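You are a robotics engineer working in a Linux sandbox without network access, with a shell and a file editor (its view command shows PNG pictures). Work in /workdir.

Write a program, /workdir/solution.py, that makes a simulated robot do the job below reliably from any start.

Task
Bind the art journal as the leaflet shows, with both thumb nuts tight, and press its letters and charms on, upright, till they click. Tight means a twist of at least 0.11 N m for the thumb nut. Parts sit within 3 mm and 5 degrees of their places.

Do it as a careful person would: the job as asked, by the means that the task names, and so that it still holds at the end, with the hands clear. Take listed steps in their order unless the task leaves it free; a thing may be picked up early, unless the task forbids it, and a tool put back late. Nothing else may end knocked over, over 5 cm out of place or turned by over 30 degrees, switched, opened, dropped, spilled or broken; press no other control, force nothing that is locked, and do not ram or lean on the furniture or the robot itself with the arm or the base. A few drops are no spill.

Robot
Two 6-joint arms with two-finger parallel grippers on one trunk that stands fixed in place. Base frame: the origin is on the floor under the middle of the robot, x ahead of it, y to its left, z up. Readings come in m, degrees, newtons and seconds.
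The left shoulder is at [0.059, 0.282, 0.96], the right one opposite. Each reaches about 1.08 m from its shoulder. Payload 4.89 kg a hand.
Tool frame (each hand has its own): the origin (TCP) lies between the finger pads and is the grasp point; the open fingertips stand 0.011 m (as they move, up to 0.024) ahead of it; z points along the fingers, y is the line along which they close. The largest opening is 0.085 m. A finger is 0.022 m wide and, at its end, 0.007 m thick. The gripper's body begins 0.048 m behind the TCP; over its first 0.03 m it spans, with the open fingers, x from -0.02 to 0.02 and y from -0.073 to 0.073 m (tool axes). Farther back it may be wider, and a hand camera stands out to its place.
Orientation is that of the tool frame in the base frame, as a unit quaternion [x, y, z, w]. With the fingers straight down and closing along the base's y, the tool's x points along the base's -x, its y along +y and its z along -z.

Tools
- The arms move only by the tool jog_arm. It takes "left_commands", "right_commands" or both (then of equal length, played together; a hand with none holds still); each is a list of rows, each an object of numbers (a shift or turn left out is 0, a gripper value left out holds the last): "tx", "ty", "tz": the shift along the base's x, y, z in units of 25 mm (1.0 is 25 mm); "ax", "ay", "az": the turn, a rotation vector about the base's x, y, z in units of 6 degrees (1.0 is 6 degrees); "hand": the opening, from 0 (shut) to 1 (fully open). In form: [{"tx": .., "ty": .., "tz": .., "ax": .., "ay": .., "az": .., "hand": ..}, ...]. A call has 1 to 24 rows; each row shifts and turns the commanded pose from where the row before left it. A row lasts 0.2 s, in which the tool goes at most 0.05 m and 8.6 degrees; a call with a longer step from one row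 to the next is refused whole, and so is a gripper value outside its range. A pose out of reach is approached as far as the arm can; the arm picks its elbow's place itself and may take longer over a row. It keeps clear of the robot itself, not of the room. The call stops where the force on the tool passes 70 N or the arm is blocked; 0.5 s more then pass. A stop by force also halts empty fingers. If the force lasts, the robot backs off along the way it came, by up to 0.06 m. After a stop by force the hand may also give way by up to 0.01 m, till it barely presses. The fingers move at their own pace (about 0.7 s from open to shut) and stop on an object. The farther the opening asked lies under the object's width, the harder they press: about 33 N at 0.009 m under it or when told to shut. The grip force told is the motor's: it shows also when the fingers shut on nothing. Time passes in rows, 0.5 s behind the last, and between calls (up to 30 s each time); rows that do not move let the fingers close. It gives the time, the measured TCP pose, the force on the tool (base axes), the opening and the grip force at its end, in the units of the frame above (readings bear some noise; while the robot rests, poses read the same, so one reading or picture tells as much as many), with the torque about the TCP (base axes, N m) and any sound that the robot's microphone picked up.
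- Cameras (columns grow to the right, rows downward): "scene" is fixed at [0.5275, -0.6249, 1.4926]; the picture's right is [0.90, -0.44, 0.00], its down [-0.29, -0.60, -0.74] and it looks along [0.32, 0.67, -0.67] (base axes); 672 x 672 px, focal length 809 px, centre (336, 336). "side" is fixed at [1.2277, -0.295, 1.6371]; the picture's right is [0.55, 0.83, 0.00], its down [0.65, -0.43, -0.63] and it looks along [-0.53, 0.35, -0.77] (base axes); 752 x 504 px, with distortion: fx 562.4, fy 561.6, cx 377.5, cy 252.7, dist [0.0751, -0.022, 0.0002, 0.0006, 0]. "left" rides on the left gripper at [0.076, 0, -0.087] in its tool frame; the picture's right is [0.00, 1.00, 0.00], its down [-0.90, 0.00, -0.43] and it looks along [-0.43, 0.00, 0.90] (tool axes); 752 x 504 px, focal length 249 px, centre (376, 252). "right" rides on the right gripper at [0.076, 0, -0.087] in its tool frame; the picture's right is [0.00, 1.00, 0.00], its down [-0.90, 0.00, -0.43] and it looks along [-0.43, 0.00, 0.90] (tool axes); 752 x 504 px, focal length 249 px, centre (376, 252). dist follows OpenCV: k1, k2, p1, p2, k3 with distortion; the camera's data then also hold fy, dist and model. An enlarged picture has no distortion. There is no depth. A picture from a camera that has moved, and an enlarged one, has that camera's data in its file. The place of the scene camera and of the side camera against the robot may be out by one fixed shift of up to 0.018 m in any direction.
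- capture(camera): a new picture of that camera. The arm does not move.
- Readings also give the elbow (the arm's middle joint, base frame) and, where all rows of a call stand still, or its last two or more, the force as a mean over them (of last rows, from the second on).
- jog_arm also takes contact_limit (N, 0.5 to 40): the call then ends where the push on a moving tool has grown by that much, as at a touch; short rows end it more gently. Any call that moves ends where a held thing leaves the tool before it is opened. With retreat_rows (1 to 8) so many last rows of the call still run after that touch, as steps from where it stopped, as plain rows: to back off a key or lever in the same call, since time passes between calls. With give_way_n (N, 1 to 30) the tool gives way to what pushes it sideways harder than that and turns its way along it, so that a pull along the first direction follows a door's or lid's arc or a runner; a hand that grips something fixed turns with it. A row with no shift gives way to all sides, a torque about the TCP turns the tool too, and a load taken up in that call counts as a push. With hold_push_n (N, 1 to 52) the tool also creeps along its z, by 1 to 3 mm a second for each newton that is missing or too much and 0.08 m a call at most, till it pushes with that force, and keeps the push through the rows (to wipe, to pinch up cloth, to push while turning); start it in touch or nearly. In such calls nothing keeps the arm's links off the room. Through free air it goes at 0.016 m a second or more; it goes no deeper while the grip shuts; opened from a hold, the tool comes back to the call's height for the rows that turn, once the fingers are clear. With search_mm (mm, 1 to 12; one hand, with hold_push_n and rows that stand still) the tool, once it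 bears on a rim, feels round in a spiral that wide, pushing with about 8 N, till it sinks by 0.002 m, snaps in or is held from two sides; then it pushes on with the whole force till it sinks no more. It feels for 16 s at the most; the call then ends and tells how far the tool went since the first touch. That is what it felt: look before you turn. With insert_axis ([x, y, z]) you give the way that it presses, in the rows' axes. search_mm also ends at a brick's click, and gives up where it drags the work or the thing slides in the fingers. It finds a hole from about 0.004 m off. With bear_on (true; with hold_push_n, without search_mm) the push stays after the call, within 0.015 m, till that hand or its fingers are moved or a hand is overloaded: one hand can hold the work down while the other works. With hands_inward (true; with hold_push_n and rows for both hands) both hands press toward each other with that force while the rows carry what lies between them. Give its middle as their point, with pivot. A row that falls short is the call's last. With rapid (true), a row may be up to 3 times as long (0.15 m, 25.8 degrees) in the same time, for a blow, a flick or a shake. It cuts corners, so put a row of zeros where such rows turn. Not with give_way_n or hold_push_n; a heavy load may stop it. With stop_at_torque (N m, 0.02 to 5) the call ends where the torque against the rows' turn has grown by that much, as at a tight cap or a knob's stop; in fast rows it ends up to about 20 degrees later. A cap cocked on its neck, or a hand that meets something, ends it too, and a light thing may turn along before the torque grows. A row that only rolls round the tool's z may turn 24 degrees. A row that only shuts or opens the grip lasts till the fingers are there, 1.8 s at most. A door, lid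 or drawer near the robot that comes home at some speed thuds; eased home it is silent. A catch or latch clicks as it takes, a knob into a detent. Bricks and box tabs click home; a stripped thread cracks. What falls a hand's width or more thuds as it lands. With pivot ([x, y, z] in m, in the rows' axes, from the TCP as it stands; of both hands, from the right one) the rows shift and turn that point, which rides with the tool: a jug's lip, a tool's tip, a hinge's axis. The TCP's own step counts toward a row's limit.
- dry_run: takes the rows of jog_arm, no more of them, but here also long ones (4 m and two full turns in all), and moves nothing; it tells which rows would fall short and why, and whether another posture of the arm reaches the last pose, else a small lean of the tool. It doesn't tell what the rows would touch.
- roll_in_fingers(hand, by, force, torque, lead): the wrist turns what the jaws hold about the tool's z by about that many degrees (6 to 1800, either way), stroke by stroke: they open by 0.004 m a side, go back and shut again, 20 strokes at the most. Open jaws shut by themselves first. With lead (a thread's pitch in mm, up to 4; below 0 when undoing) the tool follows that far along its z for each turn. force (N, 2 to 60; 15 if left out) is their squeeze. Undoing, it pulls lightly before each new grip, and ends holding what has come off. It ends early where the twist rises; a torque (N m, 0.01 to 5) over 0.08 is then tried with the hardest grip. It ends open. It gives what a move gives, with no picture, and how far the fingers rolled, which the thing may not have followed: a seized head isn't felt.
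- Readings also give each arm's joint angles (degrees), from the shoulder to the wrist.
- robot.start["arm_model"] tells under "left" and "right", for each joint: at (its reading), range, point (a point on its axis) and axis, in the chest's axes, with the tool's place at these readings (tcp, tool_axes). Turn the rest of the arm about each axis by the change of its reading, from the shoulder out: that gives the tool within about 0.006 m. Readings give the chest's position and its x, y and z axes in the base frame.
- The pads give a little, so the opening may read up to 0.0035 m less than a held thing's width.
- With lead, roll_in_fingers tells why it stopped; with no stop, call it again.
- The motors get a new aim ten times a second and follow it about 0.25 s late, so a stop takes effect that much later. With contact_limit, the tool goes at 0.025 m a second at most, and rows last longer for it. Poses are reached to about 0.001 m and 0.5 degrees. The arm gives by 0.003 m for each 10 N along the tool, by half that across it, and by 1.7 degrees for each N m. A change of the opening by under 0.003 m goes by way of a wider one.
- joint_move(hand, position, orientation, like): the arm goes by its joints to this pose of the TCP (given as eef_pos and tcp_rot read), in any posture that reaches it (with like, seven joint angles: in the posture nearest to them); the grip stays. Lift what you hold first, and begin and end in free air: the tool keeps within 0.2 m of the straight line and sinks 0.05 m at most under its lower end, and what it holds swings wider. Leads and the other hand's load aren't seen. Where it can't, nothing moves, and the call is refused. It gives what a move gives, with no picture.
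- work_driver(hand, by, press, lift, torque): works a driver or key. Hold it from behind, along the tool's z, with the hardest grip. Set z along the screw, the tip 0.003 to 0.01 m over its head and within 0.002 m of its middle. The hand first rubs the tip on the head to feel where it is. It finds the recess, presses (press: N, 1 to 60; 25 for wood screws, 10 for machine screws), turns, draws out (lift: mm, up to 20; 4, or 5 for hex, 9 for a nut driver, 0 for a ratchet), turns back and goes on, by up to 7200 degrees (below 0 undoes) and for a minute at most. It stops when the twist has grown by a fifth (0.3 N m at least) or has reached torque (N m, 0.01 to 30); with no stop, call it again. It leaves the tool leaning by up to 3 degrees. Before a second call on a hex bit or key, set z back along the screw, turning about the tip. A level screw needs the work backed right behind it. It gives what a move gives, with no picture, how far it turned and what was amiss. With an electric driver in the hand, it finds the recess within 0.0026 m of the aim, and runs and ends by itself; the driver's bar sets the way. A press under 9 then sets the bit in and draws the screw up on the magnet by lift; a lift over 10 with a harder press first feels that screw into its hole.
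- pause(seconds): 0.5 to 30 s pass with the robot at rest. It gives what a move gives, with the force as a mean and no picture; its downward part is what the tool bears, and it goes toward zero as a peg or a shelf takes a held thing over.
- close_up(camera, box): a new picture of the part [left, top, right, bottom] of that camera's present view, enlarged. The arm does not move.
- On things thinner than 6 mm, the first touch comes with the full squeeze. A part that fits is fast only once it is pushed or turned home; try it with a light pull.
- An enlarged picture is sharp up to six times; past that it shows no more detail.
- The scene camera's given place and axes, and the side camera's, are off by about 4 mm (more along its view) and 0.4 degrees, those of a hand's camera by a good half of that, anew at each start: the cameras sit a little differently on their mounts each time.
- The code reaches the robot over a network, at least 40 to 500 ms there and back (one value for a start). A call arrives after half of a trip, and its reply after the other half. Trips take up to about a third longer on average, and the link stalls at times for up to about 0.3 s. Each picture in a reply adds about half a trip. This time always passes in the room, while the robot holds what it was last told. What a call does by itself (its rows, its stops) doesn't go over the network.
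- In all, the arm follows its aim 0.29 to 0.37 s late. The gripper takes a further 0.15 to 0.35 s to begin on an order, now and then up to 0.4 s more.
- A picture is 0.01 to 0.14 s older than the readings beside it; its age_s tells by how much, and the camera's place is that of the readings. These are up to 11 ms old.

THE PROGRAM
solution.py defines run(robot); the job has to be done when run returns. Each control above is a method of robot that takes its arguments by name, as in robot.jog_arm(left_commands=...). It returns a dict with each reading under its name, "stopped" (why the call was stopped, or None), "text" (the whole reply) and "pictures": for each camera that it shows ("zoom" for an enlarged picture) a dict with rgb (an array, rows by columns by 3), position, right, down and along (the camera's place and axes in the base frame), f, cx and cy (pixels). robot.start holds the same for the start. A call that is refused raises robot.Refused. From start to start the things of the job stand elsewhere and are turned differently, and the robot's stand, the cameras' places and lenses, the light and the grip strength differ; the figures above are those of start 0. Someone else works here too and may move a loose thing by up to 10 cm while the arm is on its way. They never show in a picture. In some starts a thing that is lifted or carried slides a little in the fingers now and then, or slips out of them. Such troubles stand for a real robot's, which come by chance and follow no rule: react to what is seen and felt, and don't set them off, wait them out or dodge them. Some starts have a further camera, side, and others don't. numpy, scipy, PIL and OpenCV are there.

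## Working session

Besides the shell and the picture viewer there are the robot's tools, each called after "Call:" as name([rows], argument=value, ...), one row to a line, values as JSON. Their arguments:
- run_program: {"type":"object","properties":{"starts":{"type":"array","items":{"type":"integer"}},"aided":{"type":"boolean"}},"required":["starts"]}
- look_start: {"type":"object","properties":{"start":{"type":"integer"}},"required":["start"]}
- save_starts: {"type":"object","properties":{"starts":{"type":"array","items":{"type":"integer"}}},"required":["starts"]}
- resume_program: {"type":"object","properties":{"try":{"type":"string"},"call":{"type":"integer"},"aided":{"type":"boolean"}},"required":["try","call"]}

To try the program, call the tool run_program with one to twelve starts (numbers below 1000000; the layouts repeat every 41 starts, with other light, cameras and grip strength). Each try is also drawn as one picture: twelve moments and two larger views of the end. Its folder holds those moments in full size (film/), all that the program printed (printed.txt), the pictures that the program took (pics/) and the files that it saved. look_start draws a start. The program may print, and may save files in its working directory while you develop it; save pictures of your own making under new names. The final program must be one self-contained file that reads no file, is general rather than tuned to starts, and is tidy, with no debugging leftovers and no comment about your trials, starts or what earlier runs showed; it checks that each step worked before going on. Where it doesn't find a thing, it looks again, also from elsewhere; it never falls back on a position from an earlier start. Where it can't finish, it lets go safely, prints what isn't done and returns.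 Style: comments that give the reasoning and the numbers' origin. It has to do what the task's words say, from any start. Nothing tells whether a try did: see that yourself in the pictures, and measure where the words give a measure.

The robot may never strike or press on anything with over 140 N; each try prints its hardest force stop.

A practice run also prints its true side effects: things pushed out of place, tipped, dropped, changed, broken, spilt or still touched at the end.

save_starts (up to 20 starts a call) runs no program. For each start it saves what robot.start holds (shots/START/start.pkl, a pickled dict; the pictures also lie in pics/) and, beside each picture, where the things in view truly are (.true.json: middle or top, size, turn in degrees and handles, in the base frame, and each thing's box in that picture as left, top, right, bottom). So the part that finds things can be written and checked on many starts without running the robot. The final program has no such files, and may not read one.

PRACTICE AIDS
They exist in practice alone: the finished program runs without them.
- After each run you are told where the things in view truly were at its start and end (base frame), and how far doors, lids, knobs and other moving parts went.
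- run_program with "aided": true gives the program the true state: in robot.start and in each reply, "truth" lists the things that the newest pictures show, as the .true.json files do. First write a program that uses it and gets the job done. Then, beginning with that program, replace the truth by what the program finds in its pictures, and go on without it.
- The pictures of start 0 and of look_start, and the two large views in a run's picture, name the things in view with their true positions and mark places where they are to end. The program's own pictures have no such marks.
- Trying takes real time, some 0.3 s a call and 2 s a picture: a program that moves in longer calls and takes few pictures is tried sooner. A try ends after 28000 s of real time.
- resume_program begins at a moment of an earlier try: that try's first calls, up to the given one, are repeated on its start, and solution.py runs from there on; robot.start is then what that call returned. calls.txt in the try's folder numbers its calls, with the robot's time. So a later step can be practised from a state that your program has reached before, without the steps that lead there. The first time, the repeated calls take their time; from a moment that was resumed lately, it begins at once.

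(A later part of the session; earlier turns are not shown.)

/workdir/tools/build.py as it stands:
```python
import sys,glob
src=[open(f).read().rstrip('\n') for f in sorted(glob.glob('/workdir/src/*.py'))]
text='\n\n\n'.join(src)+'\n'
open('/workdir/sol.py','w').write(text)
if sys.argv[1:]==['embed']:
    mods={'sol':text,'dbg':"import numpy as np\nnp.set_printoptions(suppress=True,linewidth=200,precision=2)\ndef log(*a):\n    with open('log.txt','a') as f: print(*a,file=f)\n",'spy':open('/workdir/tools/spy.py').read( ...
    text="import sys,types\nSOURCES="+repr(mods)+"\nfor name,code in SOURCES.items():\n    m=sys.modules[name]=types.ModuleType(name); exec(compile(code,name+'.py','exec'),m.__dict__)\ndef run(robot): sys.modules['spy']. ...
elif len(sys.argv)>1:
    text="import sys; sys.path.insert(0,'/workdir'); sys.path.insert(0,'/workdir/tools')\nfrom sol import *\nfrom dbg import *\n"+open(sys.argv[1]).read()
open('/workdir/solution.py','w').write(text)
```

```bash
cd /workdir; python3 tools/build.py; grep "WIND\|POST\|LEFT\|END" runs/027_start33/log.txt | cut -c1-330 | head -48; for d in runs/021_start* runs/024_start* runs/026_start*; do echo $d $(grep END $d/log.txt); done; uptime; ls -la --time-style=full-iso runs/027_start33 | head
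```

```text
  634.1 WIND 0.06 69deg 6 (3) 4 (2) -1 -3 2 5 (1) 1 7 (2) 1 2 4 (4) -1 2 3 2 -1 0 1 4 (1) 2 5 (3) 4 (1) 2 END [('front', 0.865, 2, -91.0), ('spine', 0.866, 1, -91.0), ('thumb', 0.877, 0, -106.0)]
  636.7 LEFT [('front', 0.865, 1, -91.0), ('spine', 0.866, 1, -91.0), ('thumb', 0.877, 0, -106.0)]
  744.3 WIND 0.06 3deg 13 (6) 12 (10) [('front', 0.864, 1, -91.0), ('spine', 0.866, 1, -90.0), ('thumb', 0.877, 0, -106.0), ('thumb', 0.877, 0, -155.0)]
  747.1 LEFT [('front', 0.864, 1, -91.0), ('spine', 0.866, 1, -90.0), ('thumb', 0.877, 0, -106.0), ('thumb', 0.877, 0, -155.0)]
  762.1 POST [-40  44]
  766.9 WIND 0.1 1deg 17 (10) [('front', 0.864, 1, -91.0), ('spine', 0.866, 1, -90.0), ('thumb', 0.877, 0, -106.0), ('thumb', 0.877, 0, -155.0)]
  769.5 LEFT [('front', 0.864, 1, -91.0), ('spine', 0.866, 1, -90.0), ('thumb', 0.877, 0, -106.0), ('thumb', 0.877, 0, -155.0)]
  775.2 POST [40 44]
  890.5 WIND 0.1 54deg 17 (7) 18 (8) 16 (6) 18 (9) 20 (9) 17 (7) 23 (7) 15 (7) 23 (7) 15 (5) 15 (8) 13 (6) 11 (9) 11 (5) 13 (6) 11 (5) 9 (6) 7 5 4 5 4 1 5 3 0 0 -2 -6 -9 -1 -2 8 8 15 (6) 14 (11) [('front', 0.864, 1, -91.0), ('spine', 0.866, 1, -90.0), ('thumb', 0.877, 0, -106.0), ('thumb', 0.877, 0, -163.0)]
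  893.3 LEFT [('front', 0.864, 1, -91.0), ('spine', 0.866, 1, -90.0), ('thumb', 0.877, 0, -106.0), ('thumb', 0.877, 0, -163.0)]
  900.0 POST [-40  44]
  904.9 WIND 0.13 2deg 17 (14) [('front', 0.864, 1, -91.0), ('spine', 0.866, 1, -90.0), ('thumb', 0.877, 0, -107.0), ('thumb', 0.877, 0, -163.0)]
  907.6 LEFT [('front', 0.864, 1, -91.0), ('spine', 0.866, 1, -90.0), ('thumb', 0.877, 0, -107.0), ('thumb', 0.877, 0, -163.0)]
  913.5 POST [40 44]
 1089.1 WIND 0.13 90deg -6 -3 0 8 16 (7) 18 (6) 20 (8) 22 (9) 13 (10) 14 (8) 17 (8) 15 (10) 14 (8) 12 (11) 14 (9) 12 (9) 8 12 (3) 9 10 6 6 4 3 5 0 1 -3 -2 -4 -1 -7 -4 -6 -11 -5 5 8 12 (4) 13 (10) 20 (11) 20 (7) 17 (8) 19 (6) 16 (11) 15 (5) 14 (7) 14 (9) 15 (5) 14 (4) 13 (7) 10 8 16 (8) 9 1 8 6 5 3 [('front', 0.864, 1, -91.0), ('
 1092.1 LEFT [('front', 0.864, 1, -91.0), ('spine', 0.866, 1, -90.0), ('thumb', 0.877, 0, -106.0), ('thumb', 0.877, 0, -174.0)]
 1100.2 POST [-40  44]
 1197.9 WIND 0.13 46deg 17 (11) 16 (12) 18 (11) 17 (12) 18 (10) 19 (9) 19 (10) 16 (12) 18 (9) 14 (10) 12 (9) 12 (7) 12 (8) 9 3 8 5 5 5 -2 2 -2 -2 -8 -3 -4 5 4 12 (8) 18 (11) 18 (14) [('front', 0.864, 1, -91.0), ('spine', 0.866, 1, -90.0), ('thumb', 0.877, 0, -111.0), ('thumb', 0.877, 0, -175.0)]
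 1200.7 LEFT [('front', 0.864, 1, -91.0), ('spine', 0.866, 1, -90.0), ('thumb', 0.877, 0, -111.0), ('thumb', 0.877, 0, -175.0)]
 1207.3 POST [40 44]
 1390.3 WIND 0.13 90deg 4 1 4 7 -3 -3 -4 -8 0 3 8 9 11 18 (12) 19 (11) 19 (10) 21 (9) 15 (11) 19 (10) 17 (13) 15 (9) 20 (12) 15 (9) 16 (7) 11 10 15 (9) 13 (8) 10 13 (6) 11 3 -1 -1 1 2 2 1 2 -1 -4 -7 -5 3 8 13 (8) 16 (11) 18 (12) 23 (12) 22 (9) 17 (12) 16 (11) 16 (10) 15 (9) 17 (10) 15 (12) 19 (7) 13 (9) 15 (7) 14 (11) [('front',
 1392.9 LEFT [('front', 0.864, 1, -91.0), ('spine', 0.866, 1, -91.0), ('thumb', 0.877, 0, -110.0), ('thumb', 0.877, 0, 175.0)]
 1400.8 POST [-40  44]
 1513.8 WIND 0.15 55deg 20 (12) 23 (15) 21 (10) 17 (11) 18 (12) 18 (11) 21 (9) 16 (12) 15 (8) 18 (11) 15 (9) 14 (9) 13 13 13 11 14 (10) 5 9 7 9 3 5 0 -6 -2 -4 -6 -7 1 8 12 22 (10) 19 (10) 22 (11) 17 (11) 20 (15) [('front', 0.864, 1, -91.0), ('spine', 0.866, 1, -90.0), ('thumb', 0.877, 0, -117.0), ('thumb', 0.877, 0, 175.0)]
 1516.7 LEFT [('front', 0.864, 1, -91.0), ('spine', 0.866, 1, -90.0), ('thumb', 0.877, 0, -117.0), ('thumb', 0.877, 0, 175.0)]
 1523.4 POST [40 44]
 1667.2 WIND 0.15 89deg 12 13 10 7 11 8 4 4 2 4 1 1 -4 -4 -6 -6 7 7 11 12 21 (11) 20 (11) 23 (11) 19 (10) 16 (10) 16 (8) 18 (9) 17 (14) 14 (11) 14 (9) 14 (8) 13 15 (10) 12 11 13 11 9 7 8 8 4 4 2 -1 -2 -2 -4 -8 0 7 10 12 18 (12) 20 (12) 22 (11) 20 (12) 23 (11) 23 (9) 13 [('front', 0.864, 1, -91.0), ('spine', 0.866, 1, -91.0), ('t
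 1669.9 LEFT [('front', 0.864, 1, -91.0), ('spine', 0.866, 1, -91.0), ('thumb', 0.877, 0, -117.0), ('thumb', 0.877, 0, 167.0)]
 1677.6 POST [-40  44]
 1799.8 WIND 0.15 61deg -5 6 10 9 22 (11) 19 (12) 21 (13) 19 (14) 23 (11) 19 (11) 20 (11) 17 (14) 16 (12) 19 (12) 16 (10) 16 (11) 15 (9) 16 (9) 13 9 9 7 8 4 7 3 4 -1 3 -3 -1 -1 -5 -4 2 11 17 (11) 19 (11) 19 (14) 18 (13) 20 (16) [('front', 0.864, 1, -91.0), ('spine', 0.866, 1, -90.0), ('thumb', 0.877, 0, -123.0), ('thumb', 0.877,
 1802.6 LEFT [('front', 0.864, 1, -91.0), ('spine', 0.866, 1, -90.0), ('thumb', 0.877, 0, -123.0), ('thumb', 0.877, 0, 167.0)]
 1809.5 POST [40 44]
 1871.9 WIND 0.15 42deg 15 (10) 14 (6) 15 (8) 10 8 7 8 12 6 2 1 -1 0 -3 -3 -4 -6 -10 -6 -9 -11 -7 3 9 16 (9) 23 (12) 22 (14) 18 (16) [('front', 0.864, 1, -91.0), ('spine', 0.866, 1, -91.0), ('thumb', 0.877, 0, -123.0), ('thumb', 0.877, 0, 165.0)]
 1874.8 LEFT [('front', 0.864, 1, -91.0), ('spine', 0.866, 1, -91.0), ('thumb', 0.877, 0, -123.0), ('thumb', 0.877, 0, 165.0)]
 1881.2 POST [-40  44]
 1997.2 WIND 0.18 90deg -5 0 -1 -3 -4 3 9 14 15 23 (18) 18 (14) 14 13 7 12 11 10 5 5 12 12 14 9 9 6 8 9 1 7 2 3 0 -1 -2 -3 -5 -2 -2 9 10 18 (12) 21 (13) 20 (14) 21 (13) 17 (12) 18 (11) 14 18 (12) 21 (12) 16 14 12 15 11 9 9 12 8 9 7 [('front', 0.864, 1, -91.0), ('spine', 0.866, 1, -91.0), ('thumb', 0.877, 0, -130.0), ('thumb', 0.
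 1999.9 LEFT [('front', 0.864, 1, -91.0), ('spine', 0.866, 1, -91.0), ('thumb', 0.877, 0, -130.0), ('thumb', 0.877, 0, 166.0)]
 2007.9 POST [40 44]
 2131.0 WIND 0.18 90deg 15 14 18 (11) 14 20 (10) 14 14 14 10 11 10 10 6 3 2 4 2 2 -2 -6 -3 -9 -2 1 6 17 (9) 19 (13) 23 (13) 20 (11) 22 (14) 19 (12) 22 (12) 19 (14) 18 (13) 21 (10) 13 15 12 13 10 15 8 15 10 12 5 3 3 0 -1 2 0 -5 -3 -5 -3 4 13 14 12 [('front', 0.864, 1, -91.0), ('spine', 0.866, 1, -91.0), ('thumb', 0.877, 0, -129.0
 2133.7 LEFT [('front', 0.864, 1, -91.0), ('spine', 0.866, 1, -91.0), ('thumb', 0.877, 0, -129.0), ('thumb', 0.877, 0, 161.0)]
 2141.4 POST [-40  44]
 2251.8 WIND 0.18 72deg 4 4 2 -3 1 -3 -4 -3 -4 2 9 8 20 (11) 22 (14) 25 (16) 22 (14) 22 (15) 19 (16) 22 (14) 20 (14) 18 (11) 15 12 11 15 15 12 16 9 14 8 6 8 3 -1 3 3 3 1 -4 -2 -3 8 9 17 (14) 21 (14) 22 (15) 23 (18) [('front', 0.864, 1, -91.0), ('spine', 0.866, 1, -91.0), ('thumb', 0.877, 0, -134.0), ('thumb', 0.877, 0, 161.0)]
 2254.6 LEFT [('front', 0.864, 1, -91.0), ('spine', 0.866, 1, -91.0), ('thumb', 0.877, 0, -134.0), ('thumb', 0.877, 0, 161.0)]
 2261.9 POST [40 44]
 2388.1 WIND 0.18 90deg 19 (15) 23 (13) 24 (18) 14 20 (14) 13 20 (12) 16 16 14 16 11 13 6 8 9 6 10 4 4 6 4 0 -3 -5 -10 -9 -4 6 11 13 23 (12) 22 (14) 21 (17) 16 19 (14) 18 (10) 18 (12) 17 (12) 15 11 19 (9) 14 14 14 8 9 7 12 2 4 8 0 -2 -3 -7 1 -4 -7 -4 [('front', 0.864, 1, -91.0), ('spine', 0.866, 1, -90.0), ('thumb', 0.877, 0, -1
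 2390.9 LEFT [('front', 0.864, 1, -91.0), ('spine', 0.866, 1, -90.0), ('thumb', 0.877, 0, -134.0), ('thumb', 0.877, 0, 156.0)]
 2390.9 END real 9254 cpu 9
runs/021_start12 1180.8 END real 2512 cpu 247
runs/021_start19 1443.5 END real 3502 cpu 117
runs/021_start3 1300.9 END real 2701 cpu 261
runs/021_start4 1189.0 END real 2884 cpu 90
runs/024_start1029 307.7 END real 510 cpu 36
runs/024_start1070 516.8 END real 912 cpu 184
runs/024_start11 1095.1 END real 1813 cpu 482
runs/024_start18 1278.2 END real 3072 cpu 132
runs/024_start21 1370.1 END real 3252 cpu 235
runs/024_start22 1466.3 END real 3421 cpu 326
runs/024_start40 1294.1 END real 3153 cpu 271
runs/024_start5 1373.0 END real 3249 cpu 914
runs/026_start33 921.6 END real 2109 cpu 76
runs/026_start37 1115.8 END real 2706 cpu 75
runs/026_start38 1066.8 END real 2602 cpu 79
runs/026_start39 1032.7 END real 2356 cpu 105
runs/026_start41 1086.0 END real 2634 cpu 85
runs/026_start42 1048.8 END real 2595 cpu 87
runs/026_start43 1015.6 END real 2307 cpu 91
runs/026_start47 309.0 END real 557 cpu 49
runs/026_start48 430.6 END real 746 cpu 54
runs/026_start49 974.7 END real 2489 cpu 67
runs/026_start50 1000.5 END real 2513 cpu 86
runs/026_start51 930.6 END real 2255 cpu 78
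 17:41:30 up 22:29,  0 users,  load average: 0.00, 0.02, 0.00
total 1552
drwxr-xr-x   4 agent agent    4096 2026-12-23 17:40:54.697299437 +0000 .
drwxr-xr-x 101 agent agent    4096 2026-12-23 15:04:55.332904674 +0000 ..
-rw-r--r--   1 agent agent  184782 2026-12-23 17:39:11.139602191 +0000 V.pkl
-rw-r--r--   1 agent agent   33760 1970-01-01 00:00:00.000000000 +0000 calls.txt
drwxr-xr-x   2 agent agent    4096 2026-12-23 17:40:54.585299432 +0000 film
-rw-r--r--   1 agent agent 1329052 1970-01-01 00:00:00.000000000 +0000 film.png
-rw-r--r--   1 agent agent    9416 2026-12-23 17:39:11.139602191 +0000 log.txt
drwxr-xr-x   2 agent agent    4096 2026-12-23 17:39:11.116541375 +0000 pics
-rw-r--r--   1 agent agent       0 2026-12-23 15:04:55.948904700 +0000 printed.txt
```

```bash
cd /workdir; cmp sol.py solution.py && echo same; python3 -m pyflakes solution.py 2>&1 | head -5; (OMP_NUM_THREADS=1 timeout 50 python3 tools/dry.py 8 2>&1 | tail -4 | cut -c1-200); grep -n "import" solution.py | head -20; grep -n -i "open(\|pickle\|truth\|start [0-9]" solution.py | head
```

```text
same
python3.13: No module named pyflakes
  heart charm [-103.1  136.7    5.9] y-151 t0 s0.82 m0.67 l D c4 yaw-15 lean0 o32 in[ 0. -0. 21.]
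  bear charm [ 72.7 215.5   5. ] y0 t0 s0.68 m0.55 l D c1 yaw0 lean0 o50 in[ 0.   0.  19.3]
The journal is bound, and its letters and charms are on.
8 K [0.71 0.06] sim 664 calls 301 real 20 [] [] 0
1:import functools
2:import itertools
3:import math
5:import cv2
6:import numpy as np
7:from scipy.optimize import linear_sum_assignment
8:from scipy.sparse import coo_matrix
9:from scipy.sparse.csgraph import connected_components
10:from scipy.spatial.transform import Rotation
```

Call:
run_program(starts=[74,92,90,91], aided=false)

```text
start 74: the program ran to its end; ended at 1072 s after 448 calls; force stops 0; side effects: none; picture: runs/028_start74/film.png
truly, at the start (base frame, m): pink journal page middle [0.758, -0.087, 0.843], turned 90.0 degrees; spacer strip middle [0.797, 0.352, 0.8], turned -167.0 degrees; yellow journal page middle [0.758, -0.177, 0.843], turned 90.0 degrees; spacer strip middle [0.716, 0.485, 0.799], turned 0.0 degrees; green journal page middle [0.758, 0.003, 0.843], turned 90.0 degrees; spacer strip middle [0.758, 0.485, 0.799], turned 0.0 degrees; blue journal page middle [0.758, -0.222, 0.843], turned 90.0 degrees; spacer strip middle [0.794, 0.532, 0.798], turned -4.0 degrees; purple journal page middle [0.758, -0.132, 0.843], turned 90.0 degrees; spacer strip middle [0.842, 0.485, 0.799], turned 0.0 degrees; front cover middle [0.758, -0.043, 0.843], turned 90.0 degrees; spine bar middle [0.717, 0.066, 0.792], turned -78.0 degrees; thumb nut middle [0.812, 0.236, 0.795], turned 56.0 degrees; thumb nut middle [0.643, 0.226, 0.786], turned 60.0 degrees; letter tile middle [0.663, 0.162, 0.794], turned 157.0 degrees; letter tile middle [0.828, 0.08, 0.794], turned -89.0 degrees
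truly, at the end (base frame, m): pink journal page middle [0.758, 0.159, 0.826], turned -91.0 degrees; spacer strip middle [0.759, 0.203, 0.853], turned -89.0 degrees; yellow journal page middle [0.757, 0.159, 0.833], turned -91.0 degrees; spacer strip middle [0.758, 0.204, 0.827], turned -90.0 degrees; green journal page middle [0.757, 0.16, 0.839], turned -91.0 degrees; spacer strip middle [0.758, 0.203, 0.84], turned -91.0 degrees; blue journal page middle [0.758, 0.16, 0.845], turned -90.0 degrees; spacer strip middle [0.758, 0.203, 0.846], turned -90.0 degrees; purple journal page middle [0.757, 0.159, 0.852], turned -91.0 degrees; spacer strip middle [0.758, 0.203, 0.834], turned -90.0 degrees; front cover middle [0.757, 0.159, 0.859], turned -91.0 degrees; spine bar middle [0.758, 0.203, 0.862], turned -90.0 degrees; thumb nut middle [0.798, 0.204, 0.871], turned -60.0 degrees; thumb nut middle [0.718, 0.204, 0.871], turned 42.0 degrees; letter tile middle [0.707, 0.126, 0.864], turned -91.0 degrees; letter tile middle [0.707, 0.148, 0.864], turned -91.0 degrees
The journal is bound, and its letters and charms are on.

start 92: the program ran to its end; ended at 1026 s after 510 calls; force stops 0; side effects: none; picture: runs/028_start92/film.png
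truly, at the start (base frame, m): pink journal page middle [0.708, -0.287, 0.843], turned 90.0 degrees; spacer strip middle [0.64, 0.309, 0.797], turned 26.0 degrees; yellow journal page middle [0.708, -0.377, 0.843], turned 90.0 degrees; spacer strip middle [0.731, 0.303, 0.796], turned -31.0 degrees; green journal page middle [0.708, -0.197, 0.843], turned 90.0 degrees; spacer strip middle [0.778, 0.183, 0.801], turned -91.0 degrees; blue journal page middle [0.708, -0.422, 0.843], turned 90.0 degrees; spacer strip middle [0.683, 0.135, 0.797], turned -86.0 degrees; purple journal page middle [0.708, -0.332, 0.843], turned 90.0 degrees; spacer strip middle [0.792, 0.285, 0.799], turned 0.0 degrees; front cover middle [0.708, -0.243, 0.843], turned 90.0 degrees; spine bar middle [0.708, 0.066, 0.8], turned -90.0 degrees; thumb nut middle [0.591, -0.06, 0.786], turned -169.0 degrees; thumb nut middle [0.695, -0.127, 0.795], turned -19.0 degrees; letter tile middle [0.829, 0.276, 0.785], turned 141.0 degrees; letter tile middle [0.68, 0.12, 0.794], turned -90.0 degrees
truly, at the end (base frame, m): pink journal page middle [0.707, -0.04, 0.826], turned -91.0 degrees; spacer strip middle [0.707, 0.004, 0.846], turned 90.0 degrees; yellow journal page middle [0.707, -0.04, 0.833], turned -91.0 degrees; spacer strip middle [0.709, 0.004, 0.84], turned -90.0 degrees; green journal page middle [0.707, -0.04, 0.839], turned -91.0 degrees; spacer strip middle [0.708, 0.004, 0.827], turned -90.0 degrees; blue journal page middle [0.707, -0.04, 0.845], turned -91.0 degrees; spacer strip middle [0.708, 0.004, 0.853], turned -90.0 degrees; purple journal page middle [0.707, -0.04, 0.852], turned -91.0 degrees; spacer strip middle [0.708, 0.004, 0.834], turned -90.0 degrees;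 front cover middle [0.707, -0.04, 0.859], turned -91.0 degrees; spine bar middle [0.708, 0.004, 0.862], turned -90.0 degrees; thumb nut middle [0.748, 0.004, 0.871], turned -22.0 degrees; thumb nut middle [0.668, 0.004, 0.871], turned -92.0 degrees; letter tile middle [0.657, -0.074, 0.864], turned -91.0 degrees; letter tile middle [0.657, -0.052, 0.864], turned -91.0 degrees
Trying again: the letter D did not come up with the jaws.
Trying again: the letter D did not come up with the jaws.
Trying again: the heart charm has slid too far in the fingers.
Trying again: the heart charm has slid too far in the fingers.
The journal is bound, and its letters and charms are on.

start 90: the program ran to its end; ended at 969 s after 417 calls; force stops 0; side effects: none; picture: runs/028_start90/film.png
truly, at the start (base frame, m): pink journal page middle [0.708, -0.187, 0.843], turned 90.0 degrees; spacer strip middle [0.673, 0.236, 0.791], turned 61.0 degrees; yellow journal page middle [0.708, -0.277, 0.843], turned 90.0 degrees; spacer strip middle [0.666, 0.385, 0.799], turned 0.0 degrees; green journal page middle [0.708, -0.097, 0.843], turned 90.0 degrees; spacer strip middle [0.708, 0.385, 0.799], turned 0.0 degrees; blue journal page middle [0.708, -0.322, 0.843], turned 90.0 degrees; spacer strip middle [0.75, 0.385, 0.799], turned 0.0 degrees; purple journal page middle [0.708, -0.232, 0.843], turned 90.0 degrees; spacer strip middle [0.786, 0.436, 0.798], turned -176.0 degrees; front cover middle [0.708, -0.143, 0.843], turned 90.0 degrees; spine bar middle [0.708, 0.166, 0.8], turned -90.0 degrees; thumb nut middle [0.589, 0.319, 0.786], turned -175.0 degrees; thumb nut middle [0.777, 0.203, 0.795], turned 75.0 degrees; letter tile middle [0.612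, 0.1, 0.794], turned 15.0 degrees; letter tile middle [0.652, 0.275, 0.794], turned -127.0 degrees
truly, at the end (base frame, m): pink journal page middle [0.707, 0.06, 0.826], turned -91.0 degrees; spacer strip middle [0.709, 0.104, 0.827], turned 90.0 degrees; yellow journal page middle [0.707, 0.06, 0.833], turned -91.0 degrees; spacer strip middle [0.708, 0.104, 0.846], turned 90.0 degrees; green journal page middle [0.707, 0.06, 0.839], turned -91.0 degrees; spacer strip middle [0.709, 0.104, 0.834], turned -91.0 degrees; blue journal page middle [0.707, 0.06, 0.846], turned -91.0 degrees; spacer strip middle [0.709, 0.105, 0.84], turned 90.0 degrees; purple journal page middle [0.707, 0.06, 0.852], turned -91.0 degrees; spacer strip middle [0.709, 0.104, 0.852], turned -89.0 degrees; front cover middle [0.707, 0.06, 0.859], turned -90.0 degrees; spine bar middle [0.708, 0.104, 0.862], turned -90.0 degrees; thumb nut middle [0.668, 0.104, 0.871], turned 135.0 degrees; thumb nut middle [0.748, 0.104, 0.871], turned 96.0 degrees; letter tile middle [0.657, 0.027, 0.865], turned -90.0 degrees; letter tile middle [0.657, 0.049, 0.865], turned -91.0 degrees
The journal is bound, and its letters and charms are on.

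start 91: the program ran to its end; ended at 1086 s after 504 calls; force stops 0; side effects: none; picture: runs/028_start91/film.png
truly, at the start (base frame, m): pink journal page middle [0.808, -0.187, 0.843], turned 90.0 degrees; spacer strip middle [0.712, 0.312, 0.798], turned 4.0 degrees; yellow journal page middle [0.808, -0.277, 0.843], turned 90.0 degrees; spacer strip middle [0.781, 0.439, 0.799], turned 175.0 degrees; green journal page middle [0.808, -0.097, 0.843], turned 90.0 degrees; spacer strip middle [0.901, 0.295, 0.797], turned -103.0 degrees; blue journal page middle [0.808, -0.322, 0.843], turned 90.0 degrees; spacer strip middle [0.858, 0.406, 0.796], turned 5.0 degrees; purple journal page middle [0.808, -0.232, 0.843], turned 90.0 degrees; spacer strip middle [0.925, 0.448, 0.782], turned -173.0 degrees; front cover middle [0.808, -0.143, 0.843], turned 90.0 degrees; spine bar middle [0.763, 0.159, 0.799], turned -70.0 degrees; thumb nut middle [0.775, 0.275, 0.795], turned -90.0 degrees; thumb nut middle [0.881, -0.05, 0.795], turned 0.0 degrees; letter tile middle [0.725, 0.478, 0.79], turned -78.0 degrees; letter tile middle [0.894, 0.182, 0.794], turned 10.0 degrees
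truly, at the end (base frame, m): pink journal page middle [0.807, 0.06, 0.826], turned -91.0 degrees; spacer strip middle [0.808, 0.105, 0.827], turned 90.0 degrees; yellow journal page middle [0.807, 0.06, 0.833], turned -91.0 degrees; spacer strip middle [0.809, 0.104, 0.834], turned 90.0 degrees; green journal page middle [0.807, 0.06, 0.839], turned -91.0 degrees; spacer strip middle [0.809, 0.104, 0.852], turned 90.0 degrees; blue journal page middle [0.807, 0.06, 0.846], turned -91.0 degrees; spacer strip middle [0.808, 0.104, 0.84], turned 90.0 degrees; purple journal page middle [0.807, 0.06, 0.852], turned -91.0 degrees; spacer strip middle [0.808, 0.104, 0.846], turned -90.0 degrees; front cover middle [0.807, 0.06, 0.86], turned -91.0 degrees; spine bar middle [0.808, 0.105, 0.861], turned -90.0 degrees; thumb nut middle [0.848, 0.104, 0.871], turned -154.0 degrees; thumb nut middle [0.768, 0.104, 0.871], turned -20.0 degrees; letter tile middle [0.756, 0.028, 0.866], turned -91.0 degrees; letter tile middle [0.757, 0.049, 0.865], turned -90.0 degrees
Trying again: the letter D has slid too far in the fingers.
The journal is bound, and its letters and charms are on.
```

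```bash
cd /workdir; cmp solution.py runs/028_start74/solution.py && echo unchanged; python3 -c "
import cv2,glob,os,numpy as np
ims=[cv2.resize(cv2.imread(sorted(glob.glob(f'runs/028_start{s}/pics/*.png'),key=lambda p:int(os.path.basename(p).split('_')[0]))[-1]),(600,402)) for s in (74,92,90,91)]
cv2.imwrite('/tmp/end.png',np.vstack([np.hstack(ims[:2]),np.hstack(ims[2:])]))"
```

```text
unchanged
```

View /tmp/end.png

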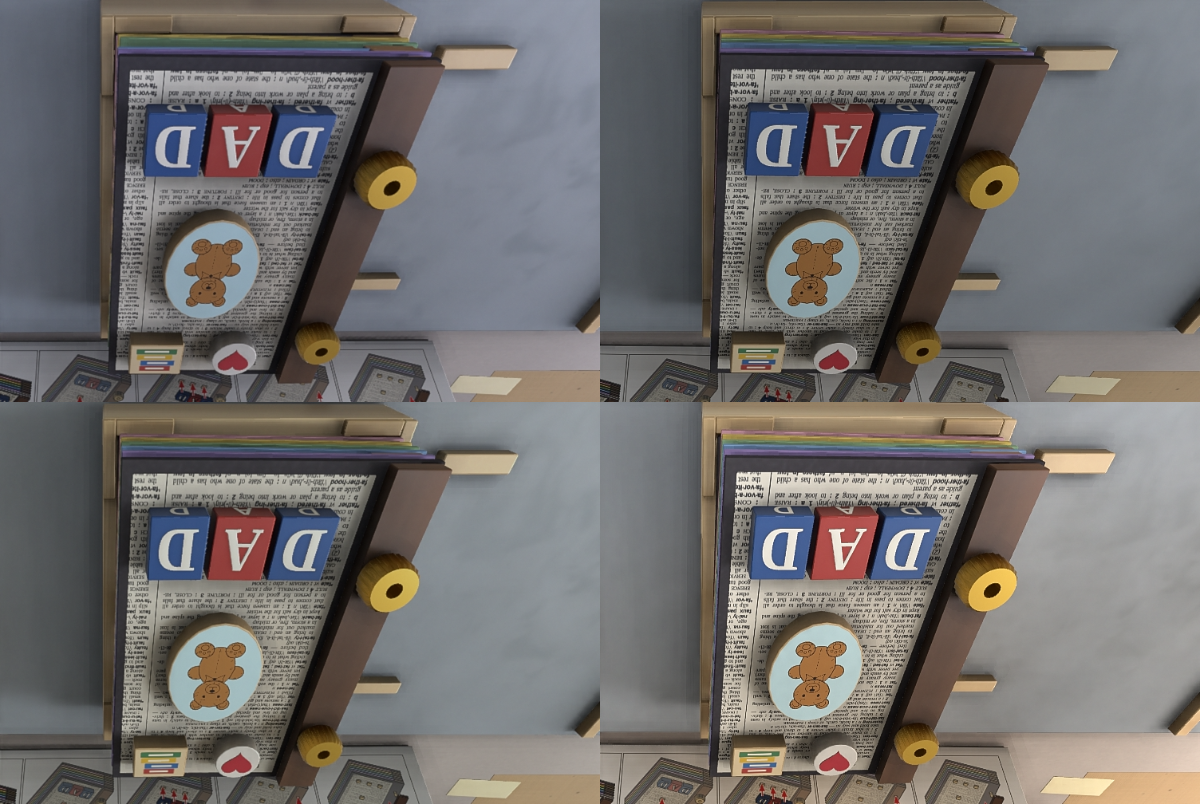

